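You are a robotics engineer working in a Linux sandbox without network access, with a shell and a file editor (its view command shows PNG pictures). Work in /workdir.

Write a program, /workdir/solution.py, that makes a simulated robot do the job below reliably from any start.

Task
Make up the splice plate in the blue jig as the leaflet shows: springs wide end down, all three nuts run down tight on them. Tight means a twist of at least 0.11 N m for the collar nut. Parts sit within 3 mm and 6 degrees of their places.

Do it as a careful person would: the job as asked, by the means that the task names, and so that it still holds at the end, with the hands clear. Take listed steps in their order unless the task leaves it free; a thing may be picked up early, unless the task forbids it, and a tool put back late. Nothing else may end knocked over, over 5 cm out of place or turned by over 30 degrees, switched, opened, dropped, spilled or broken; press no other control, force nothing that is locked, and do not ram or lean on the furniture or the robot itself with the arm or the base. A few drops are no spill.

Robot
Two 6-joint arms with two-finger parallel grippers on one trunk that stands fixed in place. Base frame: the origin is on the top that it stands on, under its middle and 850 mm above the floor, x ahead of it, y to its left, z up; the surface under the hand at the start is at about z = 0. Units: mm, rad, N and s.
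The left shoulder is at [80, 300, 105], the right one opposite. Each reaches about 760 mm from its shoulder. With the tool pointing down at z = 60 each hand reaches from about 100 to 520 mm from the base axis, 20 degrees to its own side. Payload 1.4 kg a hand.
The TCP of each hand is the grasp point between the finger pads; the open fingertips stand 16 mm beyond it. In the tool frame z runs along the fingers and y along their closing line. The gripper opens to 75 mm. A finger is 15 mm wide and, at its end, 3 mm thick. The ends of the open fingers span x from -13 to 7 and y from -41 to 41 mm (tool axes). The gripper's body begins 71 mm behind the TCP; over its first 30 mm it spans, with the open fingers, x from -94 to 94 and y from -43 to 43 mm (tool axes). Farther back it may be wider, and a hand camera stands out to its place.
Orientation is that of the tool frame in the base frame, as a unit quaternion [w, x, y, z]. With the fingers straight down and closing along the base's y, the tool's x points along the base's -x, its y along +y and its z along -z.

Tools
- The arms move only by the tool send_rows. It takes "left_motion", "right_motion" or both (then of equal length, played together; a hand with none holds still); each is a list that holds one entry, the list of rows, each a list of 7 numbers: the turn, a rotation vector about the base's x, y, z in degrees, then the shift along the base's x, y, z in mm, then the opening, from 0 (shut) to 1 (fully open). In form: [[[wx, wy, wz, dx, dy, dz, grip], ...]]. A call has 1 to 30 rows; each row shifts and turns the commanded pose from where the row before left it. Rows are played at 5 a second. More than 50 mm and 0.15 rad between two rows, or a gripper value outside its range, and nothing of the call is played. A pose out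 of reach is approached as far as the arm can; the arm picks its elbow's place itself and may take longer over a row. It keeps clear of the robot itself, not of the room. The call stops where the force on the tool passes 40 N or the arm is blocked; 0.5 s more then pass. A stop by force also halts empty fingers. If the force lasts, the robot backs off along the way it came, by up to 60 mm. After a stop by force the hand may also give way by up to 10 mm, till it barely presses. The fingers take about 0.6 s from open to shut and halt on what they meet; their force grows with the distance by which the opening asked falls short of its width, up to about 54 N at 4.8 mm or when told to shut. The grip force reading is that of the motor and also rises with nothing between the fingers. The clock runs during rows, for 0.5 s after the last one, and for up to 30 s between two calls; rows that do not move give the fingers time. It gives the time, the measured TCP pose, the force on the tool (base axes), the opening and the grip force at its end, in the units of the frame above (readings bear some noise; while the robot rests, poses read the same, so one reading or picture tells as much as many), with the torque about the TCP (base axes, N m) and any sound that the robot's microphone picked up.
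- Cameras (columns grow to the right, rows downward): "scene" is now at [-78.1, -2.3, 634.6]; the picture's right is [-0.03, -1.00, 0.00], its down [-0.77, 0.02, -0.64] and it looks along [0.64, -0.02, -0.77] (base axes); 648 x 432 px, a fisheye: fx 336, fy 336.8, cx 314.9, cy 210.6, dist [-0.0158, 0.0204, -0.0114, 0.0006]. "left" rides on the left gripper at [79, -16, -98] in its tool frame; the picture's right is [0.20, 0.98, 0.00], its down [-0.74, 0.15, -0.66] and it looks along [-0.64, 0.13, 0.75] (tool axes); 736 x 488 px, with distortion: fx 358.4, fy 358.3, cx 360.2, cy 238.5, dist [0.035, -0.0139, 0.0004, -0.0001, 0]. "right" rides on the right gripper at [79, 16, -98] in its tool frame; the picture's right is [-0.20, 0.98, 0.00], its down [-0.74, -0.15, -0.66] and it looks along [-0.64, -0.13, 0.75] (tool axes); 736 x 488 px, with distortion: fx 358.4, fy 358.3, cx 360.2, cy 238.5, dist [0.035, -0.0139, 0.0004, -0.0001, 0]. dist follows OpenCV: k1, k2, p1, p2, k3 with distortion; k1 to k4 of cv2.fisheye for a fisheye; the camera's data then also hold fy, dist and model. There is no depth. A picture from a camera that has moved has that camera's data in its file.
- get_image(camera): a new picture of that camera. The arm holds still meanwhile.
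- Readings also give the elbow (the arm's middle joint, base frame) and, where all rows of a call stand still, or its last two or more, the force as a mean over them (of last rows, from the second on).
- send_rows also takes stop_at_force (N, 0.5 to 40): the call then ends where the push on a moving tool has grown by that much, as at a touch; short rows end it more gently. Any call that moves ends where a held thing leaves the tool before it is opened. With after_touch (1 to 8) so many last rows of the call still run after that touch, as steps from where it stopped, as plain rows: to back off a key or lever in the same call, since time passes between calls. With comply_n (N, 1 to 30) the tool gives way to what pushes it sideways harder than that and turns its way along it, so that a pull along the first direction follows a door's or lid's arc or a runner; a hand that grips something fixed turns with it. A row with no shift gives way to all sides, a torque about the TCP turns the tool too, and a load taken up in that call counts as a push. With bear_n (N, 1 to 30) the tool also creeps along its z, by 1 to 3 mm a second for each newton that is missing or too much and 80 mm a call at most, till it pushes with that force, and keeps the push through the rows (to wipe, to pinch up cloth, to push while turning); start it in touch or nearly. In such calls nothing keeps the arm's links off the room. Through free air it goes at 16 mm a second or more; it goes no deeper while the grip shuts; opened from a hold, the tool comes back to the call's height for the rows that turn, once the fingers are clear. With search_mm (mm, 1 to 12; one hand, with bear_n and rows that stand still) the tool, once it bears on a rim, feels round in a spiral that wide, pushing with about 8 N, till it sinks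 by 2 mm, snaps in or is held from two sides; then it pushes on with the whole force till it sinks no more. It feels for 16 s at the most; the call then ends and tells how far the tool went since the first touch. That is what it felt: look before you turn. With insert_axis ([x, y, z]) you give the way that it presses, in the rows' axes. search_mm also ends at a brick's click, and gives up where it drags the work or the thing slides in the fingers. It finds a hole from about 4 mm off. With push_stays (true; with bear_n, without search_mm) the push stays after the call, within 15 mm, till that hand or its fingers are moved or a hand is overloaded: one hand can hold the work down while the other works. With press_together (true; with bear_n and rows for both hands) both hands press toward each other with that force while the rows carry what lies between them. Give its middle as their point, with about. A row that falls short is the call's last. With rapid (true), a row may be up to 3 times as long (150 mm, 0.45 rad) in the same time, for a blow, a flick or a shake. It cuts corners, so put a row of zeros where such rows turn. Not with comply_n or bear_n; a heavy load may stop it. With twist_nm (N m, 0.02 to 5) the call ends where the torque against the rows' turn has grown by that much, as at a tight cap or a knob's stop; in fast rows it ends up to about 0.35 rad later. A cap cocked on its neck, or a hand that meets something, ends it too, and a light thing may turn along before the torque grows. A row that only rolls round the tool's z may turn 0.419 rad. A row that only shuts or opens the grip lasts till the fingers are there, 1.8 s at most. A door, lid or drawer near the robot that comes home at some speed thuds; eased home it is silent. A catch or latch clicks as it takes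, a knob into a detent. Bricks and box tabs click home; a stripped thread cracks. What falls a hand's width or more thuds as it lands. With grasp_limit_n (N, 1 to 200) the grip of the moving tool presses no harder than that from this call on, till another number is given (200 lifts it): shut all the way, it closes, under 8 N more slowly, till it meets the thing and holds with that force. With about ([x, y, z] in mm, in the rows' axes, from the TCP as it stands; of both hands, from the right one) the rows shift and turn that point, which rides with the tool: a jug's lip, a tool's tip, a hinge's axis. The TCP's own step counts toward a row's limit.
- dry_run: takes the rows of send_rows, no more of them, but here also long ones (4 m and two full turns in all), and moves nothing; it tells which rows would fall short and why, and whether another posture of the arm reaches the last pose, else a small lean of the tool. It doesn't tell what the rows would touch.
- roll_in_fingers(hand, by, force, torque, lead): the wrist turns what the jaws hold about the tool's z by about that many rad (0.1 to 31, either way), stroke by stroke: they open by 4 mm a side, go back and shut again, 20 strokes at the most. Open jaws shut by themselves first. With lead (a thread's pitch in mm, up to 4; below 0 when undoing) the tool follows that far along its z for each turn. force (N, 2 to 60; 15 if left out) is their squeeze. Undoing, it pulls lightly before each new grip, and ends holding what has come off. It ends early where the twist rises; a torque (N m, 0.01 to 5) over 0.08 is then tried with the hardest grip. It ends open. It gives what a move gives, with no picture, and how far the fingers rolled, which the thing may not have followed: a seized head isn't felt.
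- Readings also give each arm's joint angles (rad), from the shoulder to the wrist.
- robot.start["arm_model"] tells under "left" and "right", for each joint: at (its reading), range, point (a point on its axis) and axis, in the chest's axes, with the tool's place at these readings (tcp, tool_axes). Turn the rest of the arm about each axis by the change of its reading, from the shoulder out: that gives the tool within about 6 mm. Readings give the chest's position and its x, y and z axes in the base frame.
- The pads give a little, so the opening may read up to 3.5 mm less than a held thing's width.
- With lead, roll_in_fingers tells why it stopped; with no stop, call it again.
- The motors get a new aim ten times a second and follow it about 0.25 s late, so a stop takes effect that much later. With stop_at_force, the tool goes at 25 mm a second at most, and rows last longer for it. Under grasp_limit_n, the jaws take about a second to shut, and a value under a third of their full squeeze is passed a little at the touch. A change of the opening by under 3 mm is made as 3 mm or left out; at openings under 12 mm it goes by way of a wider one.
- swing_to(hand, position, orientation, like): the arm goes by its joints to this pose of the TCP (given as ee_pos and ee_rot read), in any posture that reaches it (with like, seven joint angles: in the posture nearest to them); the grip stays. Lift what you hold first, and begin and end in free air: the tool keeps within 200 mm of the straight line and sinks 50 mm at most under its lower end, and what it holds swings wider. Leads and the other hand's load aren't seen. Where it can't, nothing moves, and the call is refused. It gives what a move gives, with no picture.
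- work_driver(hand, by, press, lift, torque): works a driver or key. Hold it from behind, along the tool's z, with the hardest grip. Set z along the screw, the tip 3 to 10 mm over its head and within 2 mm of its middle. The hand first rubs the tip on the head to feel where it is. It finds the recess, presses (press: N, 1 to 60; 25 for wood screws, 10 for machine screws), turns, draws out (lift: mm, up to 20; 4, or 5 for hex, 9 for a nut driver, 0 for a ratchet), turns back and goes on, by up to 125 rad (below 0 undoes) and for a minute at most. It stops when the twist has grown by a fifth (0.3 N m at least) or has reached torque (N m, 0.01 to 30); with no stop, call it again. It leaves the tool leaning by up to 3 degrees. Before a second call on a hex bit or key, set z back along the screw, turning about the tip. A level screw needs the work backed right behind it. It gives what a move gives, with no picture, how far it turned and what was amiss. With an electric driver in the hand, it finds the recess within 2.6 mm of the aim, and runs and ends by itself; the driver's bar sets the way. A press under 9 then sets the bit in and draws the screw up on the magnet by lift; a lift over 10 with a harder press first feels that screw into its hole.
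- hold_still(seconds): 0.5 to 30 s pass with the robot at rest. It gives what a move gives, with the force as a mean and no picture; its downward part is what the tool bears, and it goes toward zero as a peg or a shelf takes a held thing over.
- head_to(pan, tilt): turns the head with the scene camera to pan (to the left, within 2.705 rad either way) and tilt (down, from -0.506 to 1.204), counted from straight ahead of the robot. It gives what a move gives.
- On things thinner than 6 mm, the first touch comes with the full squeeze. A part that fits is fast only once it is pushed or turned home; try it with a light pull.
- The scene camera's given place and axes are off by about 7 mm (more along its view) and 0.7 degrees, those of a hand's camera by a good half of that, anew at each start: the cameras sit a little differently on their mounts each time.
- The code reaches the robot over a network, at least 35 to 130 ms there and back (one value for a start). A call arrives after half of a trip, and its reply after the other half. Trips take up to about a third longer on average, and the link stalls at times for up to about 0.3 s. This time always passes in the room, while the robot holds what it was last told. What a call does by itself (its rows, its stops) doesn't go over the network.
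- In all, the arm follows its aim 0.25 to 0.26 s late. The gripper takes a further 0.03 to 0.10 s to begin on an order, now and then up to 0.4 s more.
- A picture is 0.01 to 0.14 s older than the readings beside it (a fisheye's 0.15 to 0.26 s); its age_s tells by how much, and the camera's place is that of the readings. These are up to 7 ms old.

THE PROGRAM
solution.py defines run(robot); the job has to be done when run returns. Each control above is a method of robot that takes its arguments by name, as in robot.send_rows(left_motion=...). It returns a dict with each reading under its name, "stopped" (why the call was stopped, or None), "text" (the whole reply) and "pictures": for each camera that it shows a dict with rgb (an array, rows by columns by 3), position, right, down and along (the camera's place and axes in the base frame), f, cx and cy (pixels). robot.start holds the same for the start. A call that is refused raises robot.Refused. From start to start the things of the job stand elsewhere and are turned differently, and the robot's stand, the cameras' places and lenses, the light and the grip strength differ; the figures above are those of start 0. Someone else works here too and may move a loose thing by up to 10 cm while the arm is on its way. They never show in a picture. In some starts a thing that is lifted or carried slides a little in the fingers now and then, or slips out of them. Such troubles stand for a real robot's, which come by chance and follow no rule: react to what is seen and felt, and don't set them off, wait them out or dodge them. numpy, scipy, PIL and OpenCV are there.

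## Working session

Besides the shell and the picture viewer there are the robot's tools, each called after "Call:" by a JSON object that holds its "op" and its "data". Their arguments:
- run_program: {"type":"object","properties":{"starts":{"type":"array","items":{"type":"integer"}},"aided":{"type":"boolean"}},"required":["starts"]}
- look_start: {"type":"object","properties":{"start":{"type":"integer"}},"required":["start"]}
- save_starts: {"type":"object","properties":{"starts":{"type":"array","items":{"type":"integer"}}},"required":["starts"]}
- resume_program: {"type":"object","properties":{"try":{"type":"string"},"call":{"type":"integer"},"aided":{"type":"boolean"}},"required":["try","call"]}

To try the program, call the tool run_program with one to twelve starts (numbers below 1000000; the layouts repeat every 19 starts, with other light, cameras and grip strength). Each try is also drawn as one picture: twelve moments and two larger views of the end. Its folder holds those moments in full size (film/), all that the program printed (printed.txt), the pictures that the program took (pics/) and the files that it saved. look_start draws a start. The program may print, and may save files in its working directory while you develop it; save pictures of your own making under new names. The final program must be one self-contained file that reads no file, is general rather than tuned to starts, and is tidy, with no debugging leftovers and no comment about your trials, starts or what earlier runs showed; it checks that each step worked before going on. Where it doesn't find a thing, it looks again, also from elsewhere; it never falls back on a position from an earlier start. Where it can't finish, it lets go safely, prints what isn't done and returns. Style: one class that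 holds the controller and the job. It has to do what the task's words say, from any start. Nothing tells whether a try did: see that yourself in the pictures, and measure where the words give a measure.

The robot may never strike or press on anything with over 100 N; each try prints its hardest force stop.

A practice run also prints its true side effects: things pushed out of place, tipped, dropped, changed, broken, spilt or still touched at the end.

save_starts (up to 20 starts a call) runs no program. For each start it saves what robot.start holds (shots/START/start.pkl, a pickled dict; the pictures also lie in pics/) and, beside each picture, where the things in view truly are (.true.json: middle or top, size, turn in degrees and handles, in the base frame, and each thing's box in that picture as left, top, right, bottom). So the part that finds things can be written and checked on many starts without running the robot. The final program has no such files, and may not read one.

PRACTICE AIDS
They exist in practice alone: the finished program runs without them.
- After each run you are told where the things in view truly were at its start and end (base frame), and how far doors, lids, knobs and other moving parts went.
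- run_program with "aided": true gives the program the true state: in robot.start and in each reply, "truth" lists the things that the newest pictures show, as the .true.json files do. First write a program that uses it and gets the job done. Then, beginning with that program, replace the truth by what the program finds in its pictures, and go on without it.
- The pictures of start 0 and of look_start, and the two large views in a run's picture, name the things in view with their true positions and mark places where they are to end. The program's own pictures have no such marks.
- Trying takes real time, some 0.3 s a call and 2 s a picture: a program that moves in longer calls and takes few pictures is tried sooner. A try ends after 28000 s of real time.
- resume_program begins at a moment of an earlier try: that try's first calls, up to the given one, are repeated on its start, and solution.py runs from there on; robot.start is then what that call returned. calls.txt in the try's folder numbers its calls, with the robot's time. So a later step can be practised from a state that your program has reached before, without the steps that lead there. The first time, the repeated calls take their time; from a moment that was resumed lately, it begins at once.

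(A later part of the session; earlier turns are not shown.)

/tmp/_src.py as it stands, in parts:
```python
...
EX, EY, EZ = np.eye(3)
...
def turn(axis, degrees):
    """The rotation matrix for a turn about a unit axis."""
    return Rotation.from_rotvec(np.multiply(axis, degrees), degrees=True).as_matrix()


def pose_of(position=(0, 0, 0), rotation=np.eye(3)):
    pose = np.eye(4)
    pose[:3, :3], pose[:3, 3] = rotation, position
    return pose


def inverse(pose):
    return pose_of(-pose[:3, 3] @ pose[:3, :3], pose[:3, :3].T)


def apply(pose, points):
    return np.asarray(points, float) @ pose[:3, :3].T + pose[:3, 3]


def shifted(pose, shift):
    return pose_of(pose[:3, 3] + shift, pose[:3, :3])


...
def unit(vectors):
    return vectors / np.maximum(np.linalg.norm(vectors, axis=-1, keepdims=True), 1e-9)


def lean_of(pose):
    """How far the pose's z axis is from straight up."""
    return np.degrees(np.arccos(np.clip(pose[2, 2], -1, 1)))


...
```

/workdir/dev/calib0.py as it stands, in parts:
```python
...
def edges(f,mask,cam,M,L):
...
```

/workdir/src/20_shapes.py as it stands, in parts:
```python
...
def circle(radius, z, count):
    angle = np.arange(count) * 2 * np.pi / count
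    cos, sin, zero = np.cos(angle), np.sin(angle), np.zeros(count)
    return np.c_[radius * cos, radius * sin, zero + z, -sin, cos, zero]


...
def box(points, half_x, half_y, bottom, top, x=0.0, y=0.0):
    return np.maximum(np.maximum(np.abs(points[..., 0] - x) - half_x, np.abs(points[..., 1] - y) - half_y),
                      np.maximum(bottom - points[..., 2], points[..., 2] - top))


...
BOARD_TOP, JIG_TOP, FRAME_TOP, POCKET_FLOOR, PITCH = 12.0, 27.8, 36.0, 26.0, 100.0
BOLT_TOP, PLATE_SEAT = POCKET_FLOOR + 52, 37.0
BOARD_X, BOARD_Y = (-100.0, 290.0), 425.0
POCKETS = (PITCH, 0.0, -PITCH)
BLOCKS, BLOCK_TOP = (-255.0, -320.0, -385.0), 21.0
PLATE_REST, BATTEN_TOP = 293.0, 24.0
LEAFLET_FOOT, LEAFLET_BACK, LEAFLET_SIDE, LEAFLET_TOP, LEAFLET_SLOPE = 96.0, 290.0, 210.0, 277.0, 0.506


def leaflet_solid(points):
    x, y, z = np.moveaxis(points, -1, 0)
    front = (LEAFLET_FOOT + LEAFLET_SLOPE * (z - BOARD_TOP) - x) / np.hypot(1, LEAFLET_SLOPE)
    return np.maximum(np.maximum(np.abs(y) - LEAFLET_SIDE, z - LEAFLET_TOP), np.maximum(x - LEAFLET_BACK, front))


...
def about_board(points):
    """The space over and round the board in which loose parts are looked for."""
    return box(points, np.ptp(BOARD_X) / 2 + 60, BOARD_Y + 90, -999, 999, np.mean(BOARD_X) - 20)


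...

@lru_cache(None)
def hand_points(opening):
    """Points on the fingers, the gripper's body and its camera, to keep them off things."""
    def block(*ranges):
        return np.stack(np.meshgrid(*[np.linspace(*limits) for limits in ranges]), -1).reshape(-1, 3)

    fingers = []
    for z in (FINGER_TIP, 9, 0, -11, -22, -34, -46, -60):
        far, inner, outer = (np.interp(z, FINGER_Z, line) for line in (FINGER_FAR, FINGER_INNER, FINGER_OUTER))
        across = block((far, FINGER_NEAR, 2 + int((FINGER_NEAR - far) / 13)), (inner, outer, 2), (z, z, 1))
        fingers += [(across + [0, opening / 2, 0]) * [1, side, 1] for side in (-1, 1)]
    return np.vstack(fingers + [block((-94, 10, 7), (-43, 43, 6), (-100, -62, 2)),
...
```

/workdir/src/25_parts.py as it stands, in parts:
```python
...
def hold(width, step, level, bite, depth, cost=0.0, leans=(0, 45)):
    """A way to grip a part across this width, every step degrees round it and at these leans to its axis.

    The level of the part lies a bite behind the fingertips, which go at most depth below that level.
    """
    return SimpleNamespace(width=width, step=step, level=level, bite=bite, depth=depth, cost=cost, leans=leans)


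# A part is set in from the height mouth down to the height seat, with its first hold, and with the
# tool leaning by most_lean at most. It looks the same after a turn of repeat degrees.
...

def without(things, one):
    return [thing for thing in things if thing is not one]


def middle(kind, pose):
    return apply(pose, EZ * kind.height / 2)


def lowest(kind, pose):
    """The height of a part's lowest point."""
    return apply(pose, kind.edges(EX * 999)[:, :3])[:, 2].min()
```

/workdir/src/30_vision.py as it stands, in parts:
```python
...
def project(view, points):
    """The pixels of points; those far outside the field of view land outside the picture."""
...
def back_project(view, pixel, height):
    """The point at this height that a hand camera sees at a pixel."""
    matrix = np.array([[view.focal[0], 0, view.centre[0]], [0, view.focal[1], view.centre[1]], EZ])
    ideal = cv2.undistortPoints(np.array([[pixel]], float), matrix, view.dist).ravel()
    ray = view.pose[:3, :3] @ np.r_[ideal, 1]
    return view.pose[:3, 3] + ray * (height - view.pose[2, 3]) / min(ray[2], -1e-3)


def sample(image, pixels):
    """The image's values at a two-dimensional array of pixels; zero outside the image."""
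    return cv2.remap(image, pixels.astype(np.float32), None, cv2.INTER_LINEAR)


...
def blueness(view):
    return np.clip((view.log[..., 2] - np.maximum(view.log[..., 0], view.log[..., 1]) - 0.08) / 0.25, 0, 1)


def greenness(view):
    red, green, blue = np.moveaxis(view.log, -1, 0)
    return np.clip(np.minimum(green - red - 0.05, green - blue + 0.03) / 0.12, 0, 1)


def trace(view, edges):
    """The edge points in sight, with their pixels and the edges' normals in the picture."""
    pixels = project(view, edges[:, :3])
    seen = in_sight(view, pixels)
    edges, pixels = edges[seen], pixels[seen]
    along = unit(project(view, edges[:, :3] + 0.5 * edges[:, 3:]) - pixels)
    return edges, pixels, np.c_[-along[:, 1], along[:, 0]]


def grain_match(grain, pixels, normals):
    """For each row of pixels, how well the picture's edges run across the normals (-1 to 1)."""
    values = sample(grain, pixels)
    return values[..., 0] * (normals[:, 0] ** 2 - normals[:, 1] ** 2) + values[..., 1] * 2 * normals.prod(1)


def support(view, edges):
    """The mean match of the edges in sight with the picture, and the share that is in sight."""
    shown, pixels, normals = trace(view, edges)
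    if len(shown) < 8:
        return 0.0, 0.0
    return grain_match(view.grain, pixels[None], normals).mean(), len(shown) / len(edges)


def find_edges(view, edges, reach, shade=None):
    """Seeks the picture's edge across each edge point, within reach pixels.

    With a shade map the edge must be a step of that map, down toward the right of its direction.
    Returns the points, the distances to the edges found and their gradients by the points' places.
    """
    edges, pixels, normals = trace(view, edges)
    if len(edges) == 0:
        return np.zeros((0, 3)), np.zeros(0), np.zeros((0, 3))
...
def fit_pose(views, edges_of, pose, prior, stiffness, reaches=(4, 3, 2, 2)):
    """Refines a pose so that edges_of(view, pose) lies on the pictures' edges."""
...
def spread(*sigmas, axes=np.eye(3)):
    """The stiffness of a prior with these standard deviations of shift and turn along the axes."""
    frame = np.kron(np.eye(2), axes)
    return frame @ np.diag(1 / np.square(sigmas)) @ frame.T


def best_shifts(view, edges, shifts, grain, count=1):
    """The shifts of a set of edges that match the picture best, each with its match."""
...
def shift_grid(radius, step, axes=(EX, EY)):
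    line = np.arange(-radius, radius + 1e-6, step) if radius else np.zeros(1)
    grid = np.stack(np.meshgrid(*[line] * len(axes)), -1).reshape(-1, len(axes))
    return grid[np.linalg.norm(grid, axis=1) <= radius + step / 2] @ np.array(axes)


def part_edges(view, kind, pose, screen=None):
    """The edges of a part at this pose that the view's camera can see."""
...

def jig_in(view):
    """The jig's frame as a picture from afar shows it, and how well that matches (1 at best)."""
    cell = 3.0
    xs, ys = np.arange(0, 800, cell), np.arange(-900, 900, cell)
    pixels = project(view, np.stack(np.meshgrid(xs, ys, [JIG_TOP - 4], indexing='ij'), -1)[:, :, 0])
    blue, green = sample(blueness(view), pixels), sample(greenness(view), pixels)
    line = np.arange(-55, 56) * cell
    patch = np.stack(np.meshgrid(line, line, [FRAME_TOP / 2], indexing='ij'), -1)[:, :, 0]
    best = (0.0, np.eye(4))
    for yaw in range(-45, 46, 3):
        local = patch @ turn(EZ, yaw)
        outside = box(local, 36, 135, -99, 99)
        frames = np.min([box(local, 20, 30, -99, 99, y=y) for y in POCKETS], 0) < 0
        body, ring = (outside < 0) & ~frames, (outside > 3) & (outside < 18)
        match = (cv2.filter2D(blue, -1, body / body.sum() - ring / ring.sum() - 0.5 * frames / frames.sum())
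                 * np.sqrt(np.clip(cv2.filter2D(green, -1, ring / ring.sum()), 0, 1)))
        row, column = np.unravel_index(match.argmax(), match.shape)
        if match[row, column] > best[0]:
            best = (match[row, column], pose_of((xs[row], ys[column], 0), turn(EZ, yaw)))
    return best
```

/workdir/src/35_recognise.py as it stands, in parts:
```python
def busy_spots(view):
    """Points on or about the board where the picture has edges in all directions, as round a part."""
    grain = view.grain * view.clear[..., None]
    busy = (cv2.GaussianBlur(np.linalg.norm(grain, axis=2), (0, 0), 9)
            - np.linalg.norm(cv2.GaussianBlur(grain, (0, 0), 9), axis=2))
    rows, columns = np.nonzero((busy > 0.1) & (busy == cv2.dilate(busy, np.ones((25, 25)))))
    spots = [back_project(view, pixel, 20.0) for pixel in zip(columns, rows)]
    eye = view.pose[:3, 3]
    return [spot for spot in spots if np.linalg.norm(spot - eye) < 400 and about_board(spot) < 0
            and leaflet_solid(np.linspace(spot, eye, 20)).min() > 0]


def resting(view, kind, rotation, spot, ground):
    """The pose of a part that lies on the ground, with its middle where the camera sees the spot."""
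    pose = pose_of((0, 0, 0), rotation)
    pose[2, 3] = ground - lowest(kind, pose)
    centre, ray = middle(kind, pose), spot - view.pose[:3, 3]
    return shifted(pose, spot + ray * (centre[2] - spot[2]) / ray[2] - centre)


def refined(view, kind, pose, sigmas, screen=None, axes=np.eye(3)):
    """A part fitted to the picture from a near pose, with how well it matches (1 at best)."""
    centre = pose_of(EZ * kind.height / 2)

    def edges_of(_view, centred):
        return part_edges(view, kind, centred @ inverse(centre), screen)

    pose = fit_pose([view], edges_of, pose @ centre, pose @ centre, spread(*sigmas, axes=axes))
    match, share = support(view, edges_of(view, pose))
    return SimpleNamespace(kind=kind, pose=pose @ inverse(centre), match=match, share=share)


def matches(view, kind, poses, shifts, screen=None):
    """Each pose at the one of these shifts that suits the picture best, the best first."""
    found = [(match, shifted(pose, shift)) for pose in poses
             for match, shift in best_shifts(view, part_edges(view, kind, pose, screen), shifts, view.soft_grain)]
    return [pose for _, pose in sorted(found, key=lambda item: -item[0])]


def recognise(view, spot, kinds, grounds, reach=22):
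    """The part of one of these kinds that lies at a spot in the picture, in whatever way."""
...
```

```bash
cd /workdir; cp -r src /tmp/src_ctx3; python - <<'E'
import re
p='src/30_vision.py'; s=open(p).read()
s=s.replace('''def trace(view, edges):''','''def steeliness(view):
    warmth = np.clip((view.log[..., 0] - view.log[..., 2] - 0.25) / 0.2, 0, 1)
    return (1 - np.max([greenness(view), blueness(view), warmth], 0)) * view.clear


def trace(view, edges):''')
a=s.index('def support('); b=s.index('def find_edges(')
s=s[:a]+'''def support(view, edges):
    """How well the edges in sight match the picture: in the mean, and in their worst direction."""
    shown, pixels, normals = trace(view, edges)
    if len(shown) < 8:
        return 0.0, 0.0
    match = grain_match(view.grain, pixels[None], normals)[0]
    weights = (circle(1, 0, 16)[:8, :2] @ normals.T) ** 4
    return np.array([match.mean(), (weights @ match / (weights.sum(1) + 1)).min()]) * min(1, 0.3 + len(shown) / len(edges))


'''+s[b:]
a=s.index('def jig_in(')
s=s[:a]+'''def mean_over(image, region):
    return cv2.filter2D(image, -1, region / region.sum())


def plan_search(view, shades, corners, height, yaws, match_of):
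    """The best match and the pose of a flat pattern in maps of a picture, laid out as seen from above."""
    cell = 3.0
    xs, ys = (np.arange(low, high, cell) for low, high in zip(*corners))
    pixels = project(view, np.stack(np.meshgrid(xs, ys, [height], indexing='ij'), -1)[:, :, 0])
    maps, line = [sample(shade, pixels) for shade in shades], np.arange(-55, 56) * cell
    patch = np.stack(np.meshgrid(line, line, [0], indexing='ij'), -1)[:, :, 0]
    best = (0.0, np.eye(4))
    for yaw in yaws:
        match = match_of(patch @ turn(EZ, yaw), *maps)
        row, column = np.unravel_index(match.argmax(), match.shape)
        if match[row, column] > best[0]:
            best = (match[row, column], pose_of((xs[row], ys[column], 0), turn(EZ, yaw)))
    return best


def jig_in(view):
    """How well a picture from afar shows the jig (1 at best), and its frame within the robot's."""
    def match_of(points, blue, green):
        outside = box(points, 36, 135, -99, 99)
        frames = np.min([box(points, 20, 30, -99, 99, y=y) for y in POCKETS], 0) < 0
        ring = (outside > 3) & (outside < 18)
        return ((mean_over(blue, (outside < 0) & ~frames) - mean_over(blue, ring) - mean_over(blue, frames) / 2)
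                * np.sqrt(np.clip(mean_over(green, ring), 0, 1)))

    return plan_search(view, (blueness(view), greenness(view)), ((0, -900), (800, 900)), JIG_TOP - 4,
                       range(-45, 46, 3), match_of)


def plate_in(view, height):
    """How well a picture shows a long steel slab at this height, and its pose."""
    def match_of(points, steel):
        outside = box(points, 125, 24, -99, 99)
        return mean_over(steel, outside < 0) - mean_over(steel, (outside > 3) & (outside < 15))

    match, pose = plan_search(view, [steeliness(view)], ((-200, -560), (290, 560)), height + PLATE.height,
                              range(0, 180, 3), match_of)
    return match, shifted(pose, EZ * height)


'''
open(p,'w').write(s)

open('src/35_recognise.py','w').write('''def busy_spots(view):
    """Points about the board where the picture has strong edges in all directions, the busiest first."""
    strong = np.clip((np.linalg.norm(view.grain, axis=2) - 0.45) / 0.3, 0, 1) * view.clear
    grain = view.grain * strong[..., None]
    busy = (cv2.GaussianBlur(np.linalg.norm(grain, axis=2), (0, 0), 11)
            - np.linalg.norm(cv2.GaussianBlur(grain, (0, 0), 11), axis=2))
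    peaks = np.argwhere((busy > 0.2) & (busy == cv2.dilate(busy, np.ones((31, 31)))))
    spots = [back_project(view, peak[::-1], 20.0) for peak in sorted(peaks, key=lambda peak: -busy[tuple(peak)])]
    eye = view.pose[:3, 3]
    return [spot for spot in spots if np.linalg.norm(spot - eye) < 350 and about_board(spot) < 0
            and leaflet_solid(np.linspace(spot, eye, 20)).min() > 0]


def covers(view, points, spot, margin=11.0):
    """Whether any of the points appears within a margin of the spot."""
    eye = view.pose[:3, 3]
    return np.linalg.norm(unit(points - eye) - unit(spot - eye), axis=1).min() * np.linalg.norm(spot - eye) < margin


def resting(view, kind, rotation, spot, height):
    """The pose of a part that lies at this height, with its middle where the camera sees the spot."""
    pose = pose_of((0, 0, 0), rotation)
    pose[2, 3] = height - lowest(kind, pose)
    centre, ray = middle(kind, pose), spot - view.pose[:3, 3]
    return shifted(pose, spot + ray * (centre[2] - spot[2]) / ray[2] - centre)


def refined(view, kind, pose, sigmas, screen=None, axes=np.eye(3)):
    """A part fitted to the picture from a near pose, with how well it matches (1 at best)."""
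    centre = pose_of(EZ * kind.height / 2)

    def edges_of(_view, centred):
        return part_edges(view, kind, centred @ inverse(centre), screen)

    pose = fit_pose([view], edges_of, pose @ centre, pose @ centre, spread(*sigmas, axes=axes))
    return SimpleNamespace(kind=kind, pose=pose @ inverse(centre), match=np.mean(support(view, edges_of(view, pose))),
                           failures=0)


def matches(view, kind, poses, shifts, screen=None):
    """Each pose at the one of these shifts that suits the picture best, the best first."""
    found = [(match, shifted(pose, shift)) for pose in poses
             for match, shift in best_shifts(view, part_edges(view, kind, pose, screen), shifts, view.soft_grain)]
    return [pose for _, pose in sorted(found, key=lambda item: -item[0])]


def best_of(things):
    return max(things, key=lambda thing: thing.match, default=NOTHING)


def best_fit(view, kind, poses, shifts, sigmas, screen=None, axes=np.eye(3)):
    """The best fit of a part near one of these poses, shifted by one of these shifts."""
    return best_of(refined(view, kind, pose, sigmas, screen, axes)
                   for pose in matches(view, kind, poses, shifts, screen)[:3])


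def is_bare_board(view, thing):
    """Whether the picture shows mostly the green board where a thing should be."""
    inside = np.zeros_like(view.clear)
    hull = cv2.convexHull(project(view, points_on(thing)).round().astype(np.int32))
    cv2.fillConvexPoly(inside, hull, 1)
    return cv2.mean(greenness(view), inside)[0] > 0.62


def recognise(view, spot, kinds, ground, reach=26):
    """The part of one of these kinds that lies at a spot in the picture, in whatever way."""
    def stands(kind, pose, height):
        foot = np.r_[middle(kind, pose)[:2], height - 1]
        return (ground(foot + shift_grid(6, 6)) < 0).any() and ground(apply(pose, skin(kind.edges))).min() > -6.5 \\
            and (ground(foot + shift_grid(9, 9) + EZ * 3) > 0).any()

    around = spot * [1, 1, 0] + shift_grid(36, 9)
    uneven = any(np.ptp(np.sign(ground(around + EZ * (height + 2)))) for height in GROUND_HEIGHTS)
    families = ([(kind, kind.attitudes[0], 1.0) for kind in kinds]
                + [(kind, family, 0.95) for kind in kinds for family in kind.attitudes[1:]]
                + [(kind, family, 0.9) for kind in kinds for family in kind.propped if uneven])
    best = NOTHING
    for index, (kind, rotations, weight) in enumerate(families):
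        if best.match > 0.75 and index >= len(kinds):
            break
        poses = [resting(view, kind, rotation, spot, BOARD_TOP) for rotation in rotations]
        for rough, height in product(matches(view, kind, poses, shift_grid(reach, 1.5))[:2], GROUND_HEIGHTS):
            pose = resting(view, kind, rough[:3, :3], middle(kind, rough), height)
            if stands(kind, pose, height):
                tilt = 0.5 if lean_of(pose) % 180 == 0 else 8 if weight == 0.9 else 3
                thing = refined(view, kind, pose, (3, 3, tilt / 4 + 0.7, tilt, tilt, 15))
                thing.match *= weight
                best = best_of([best, thing])
    return NOTHING if best is NOTHING or is_bare_board(view, best) else best


''')

p='src/25_parts.py'; s=open(p).read()
a=s.index('# A part is set in from'); b=s.index('@lru_cache(None)\ndef skin')
s=s[:a]+'''# Each kind of part:
# - looks the same after a turn of repeat degrees, and is squeezed with that many N;
# - lies in one of its attitudes (the first is upright), or propped on something;
# - enters its place at the height mouth, is brought down toward sink and rests at seat;
# - is set in with the width of its first hold, and with the tool leaning by most_lean at most;
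# - is otherwise laid down first, at the first of its ways_down (tilts) that the arm can manage.

BOLT = SimpleNamespace(
    name='bolt', count=3, solid=bolt_solid, edges=bolt_edges, height=52, repeat=180, squeeze=50,
    attitudes=attitudes((0, 360, range(0, 180, 12)), (90, 12, [0])), propped=attitudes((72, 20, [0]), (108, 20, [0])),
    mouth=FRAME_TOP, sink=POCKET_FLOOR - 3, seat=POCKET_FLOOR, most_lean=0, ways_down=[[0], [90, -90]],
    holds=[hold(11.5, 180, 24, 8, 10), hold(11.5, 15, 28, 8, 10, 5), hold(11.5, 15, 41, 6, 20, 6, (10, 90))])
PLATE = SimpleNamespace(
    name='plate', count=1, solid=plate_solid, edges=plate_edges, height=6, repeat=180, squeeze=200,
    mouth=BOLT_TOP, sink=PLATE_SEAT - 2, seat=PLATE_SEAT, most_lean=30, ways_down=[],
    holds=[hold(48, 180, 3, 6, 8), hold(48, 180, 3, 2.7, 2.7, 6)])
WASHER = SimpleNamespace(
    name='washer', count=3, solid=washer_solid, edges=washer_edges, height=3, repeat=15, squeeze=20,
    attitudes=attitudes((0, 360, [0])), propped=attitudes((22, 40, [0])),
    mouth=BOLT_TOP, sink=PLATE_SEAT + 5, seat=PLATE_SEAT + 6, most_lean=25, ways_down=[[0]],
    holds=[hold(36, 15, 1.5, 4, 6), hold(36, 15, 1.5, 1.2, 1.2, 6)])
SPRING = SimpleNamespace(
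    name='spring', count=3, solid=spring_solid, edges=spring_edges, height=22, repeat=15, squeeze=15,
    attitudes=attitudes((0, 45, [0]), (102, 20, [0, 180]), (180, 60, [0])), propped=attitudes((30, 30, [0, 120, 240])),
    mouth=BOLT_TOP, sink=PLATE_SEAT + 10, seat=PLATE_SEAT + 9, most_lean=25,
    ways_down=[[0, 15, -15, 30, -30], [102, -102]], holds=[hold(30, 15, 8, 5, 5.5, 0, (0, 180))])
NUT = SimpleNamespace(
    name='nut', count=3, solid=nut_solid, edges=nut_edges, height=13, repeat=60, squeeze=25,
    attitudes=attitudes((0, 360, [0, 15, 30, 45]), (180, 360, [0, 20, 40]), (110, 15, [0])),
    propped=attitudes((37, 30, [0, 30]), (145, 40, [0])),
    mouth=BOLT_TOP, sink=BOLT_TOP - 6, seat=BOLT_TOP - 0.5, most_lean=0, ways_down=[[0, 20, -20, 40, -40], [110, -110]],
    holds=[hold(19, 60, 8.5, 3.5, 3.8), hold(20, 15, 8.5, 3.5, 3.8, 7), hold(26, 30, 0.5, 3.5, 7, 0, (60, 180))])
STEPS = (BOLT, PLATE, WASHER, SPRING, NUT)
NOTHING = SimpleNamespace(kind=None, match=0.0)
THREAD_LEAD, NUT_DOWN, TIGHT = 1.75, SPRING.seat + SPRING.height, 0.18


'''+s[b:]
s=s.replace('''def without(''','''def points_on(thing):
    return apply(thing.pose, skin(thing.kind.edges))


def without(''')
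s=s.replace("return apply(pose, kind.edges(EX * 999)[:, :3])[:, 2].min()","return apply(pose, outermost(kind.edges))[:, 2].min()")
s=s.replace('''@lru_cache(None)
def skin(edges_of):
    """A sparse set of points on a part."""
    points = np.vstack([edges_of(EX * 999)[:, :3], edges_of(EY * 999)[:, :3]])
''','''@lru_cache(None)
def outermost(edges_of):
    """The points on a part's edges as seen from two sides."""
    return np.vstack([edges_of(EX * 999)[:, :3], edges_of(EY * 999)[:, :3]])


@lru_cache(None)
def skin(edges_of):
    """A sparse set of points on a part."""
    points = outermost(edges_of)
''')
open(p,'w').write(s)

p='src/20_shapes.py'; s=open(p).read()
s=s.replace("PLATE_REST, BATTEN_TOP = 293.0, 24.0\n","PLATE_REST, BATTEN_TOP = 293.0, 24.0\nGROUND_HEIGHTS = (0.0, BOARD_TOP, BLOCK_TOP, POCKET_FLOOR + 1, BATTEN_TOP + 6, FRAME_TOP, PLATE_SEAT + 6)\n")
s=s.replace("return box(points, np.ptp(BOARD_X) / 2 + 60, BOARD_Y + 90, -999, 999, np.mean(BOARD_X) - 20)","return box(points, np.ptp(BOARD_X) / 2 + 45, BOARD_Y + 90, -999, 999, np.mean(BOARD_X) - 35)")
open(p,'w').write(s)
E
grep -n "about_board" src/*.py
```

```text
src/20_shapes.py:83:def about_board(points):
src/35_recognise.py:10:    return [spot for spot in spots if np.linalg.norm(spot - eye) < 350 and about_board(spot) < 0
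src/60_plan.py:6:        outskirts = np.maximum(-about_board(points), points[..., 2] - 105)
```

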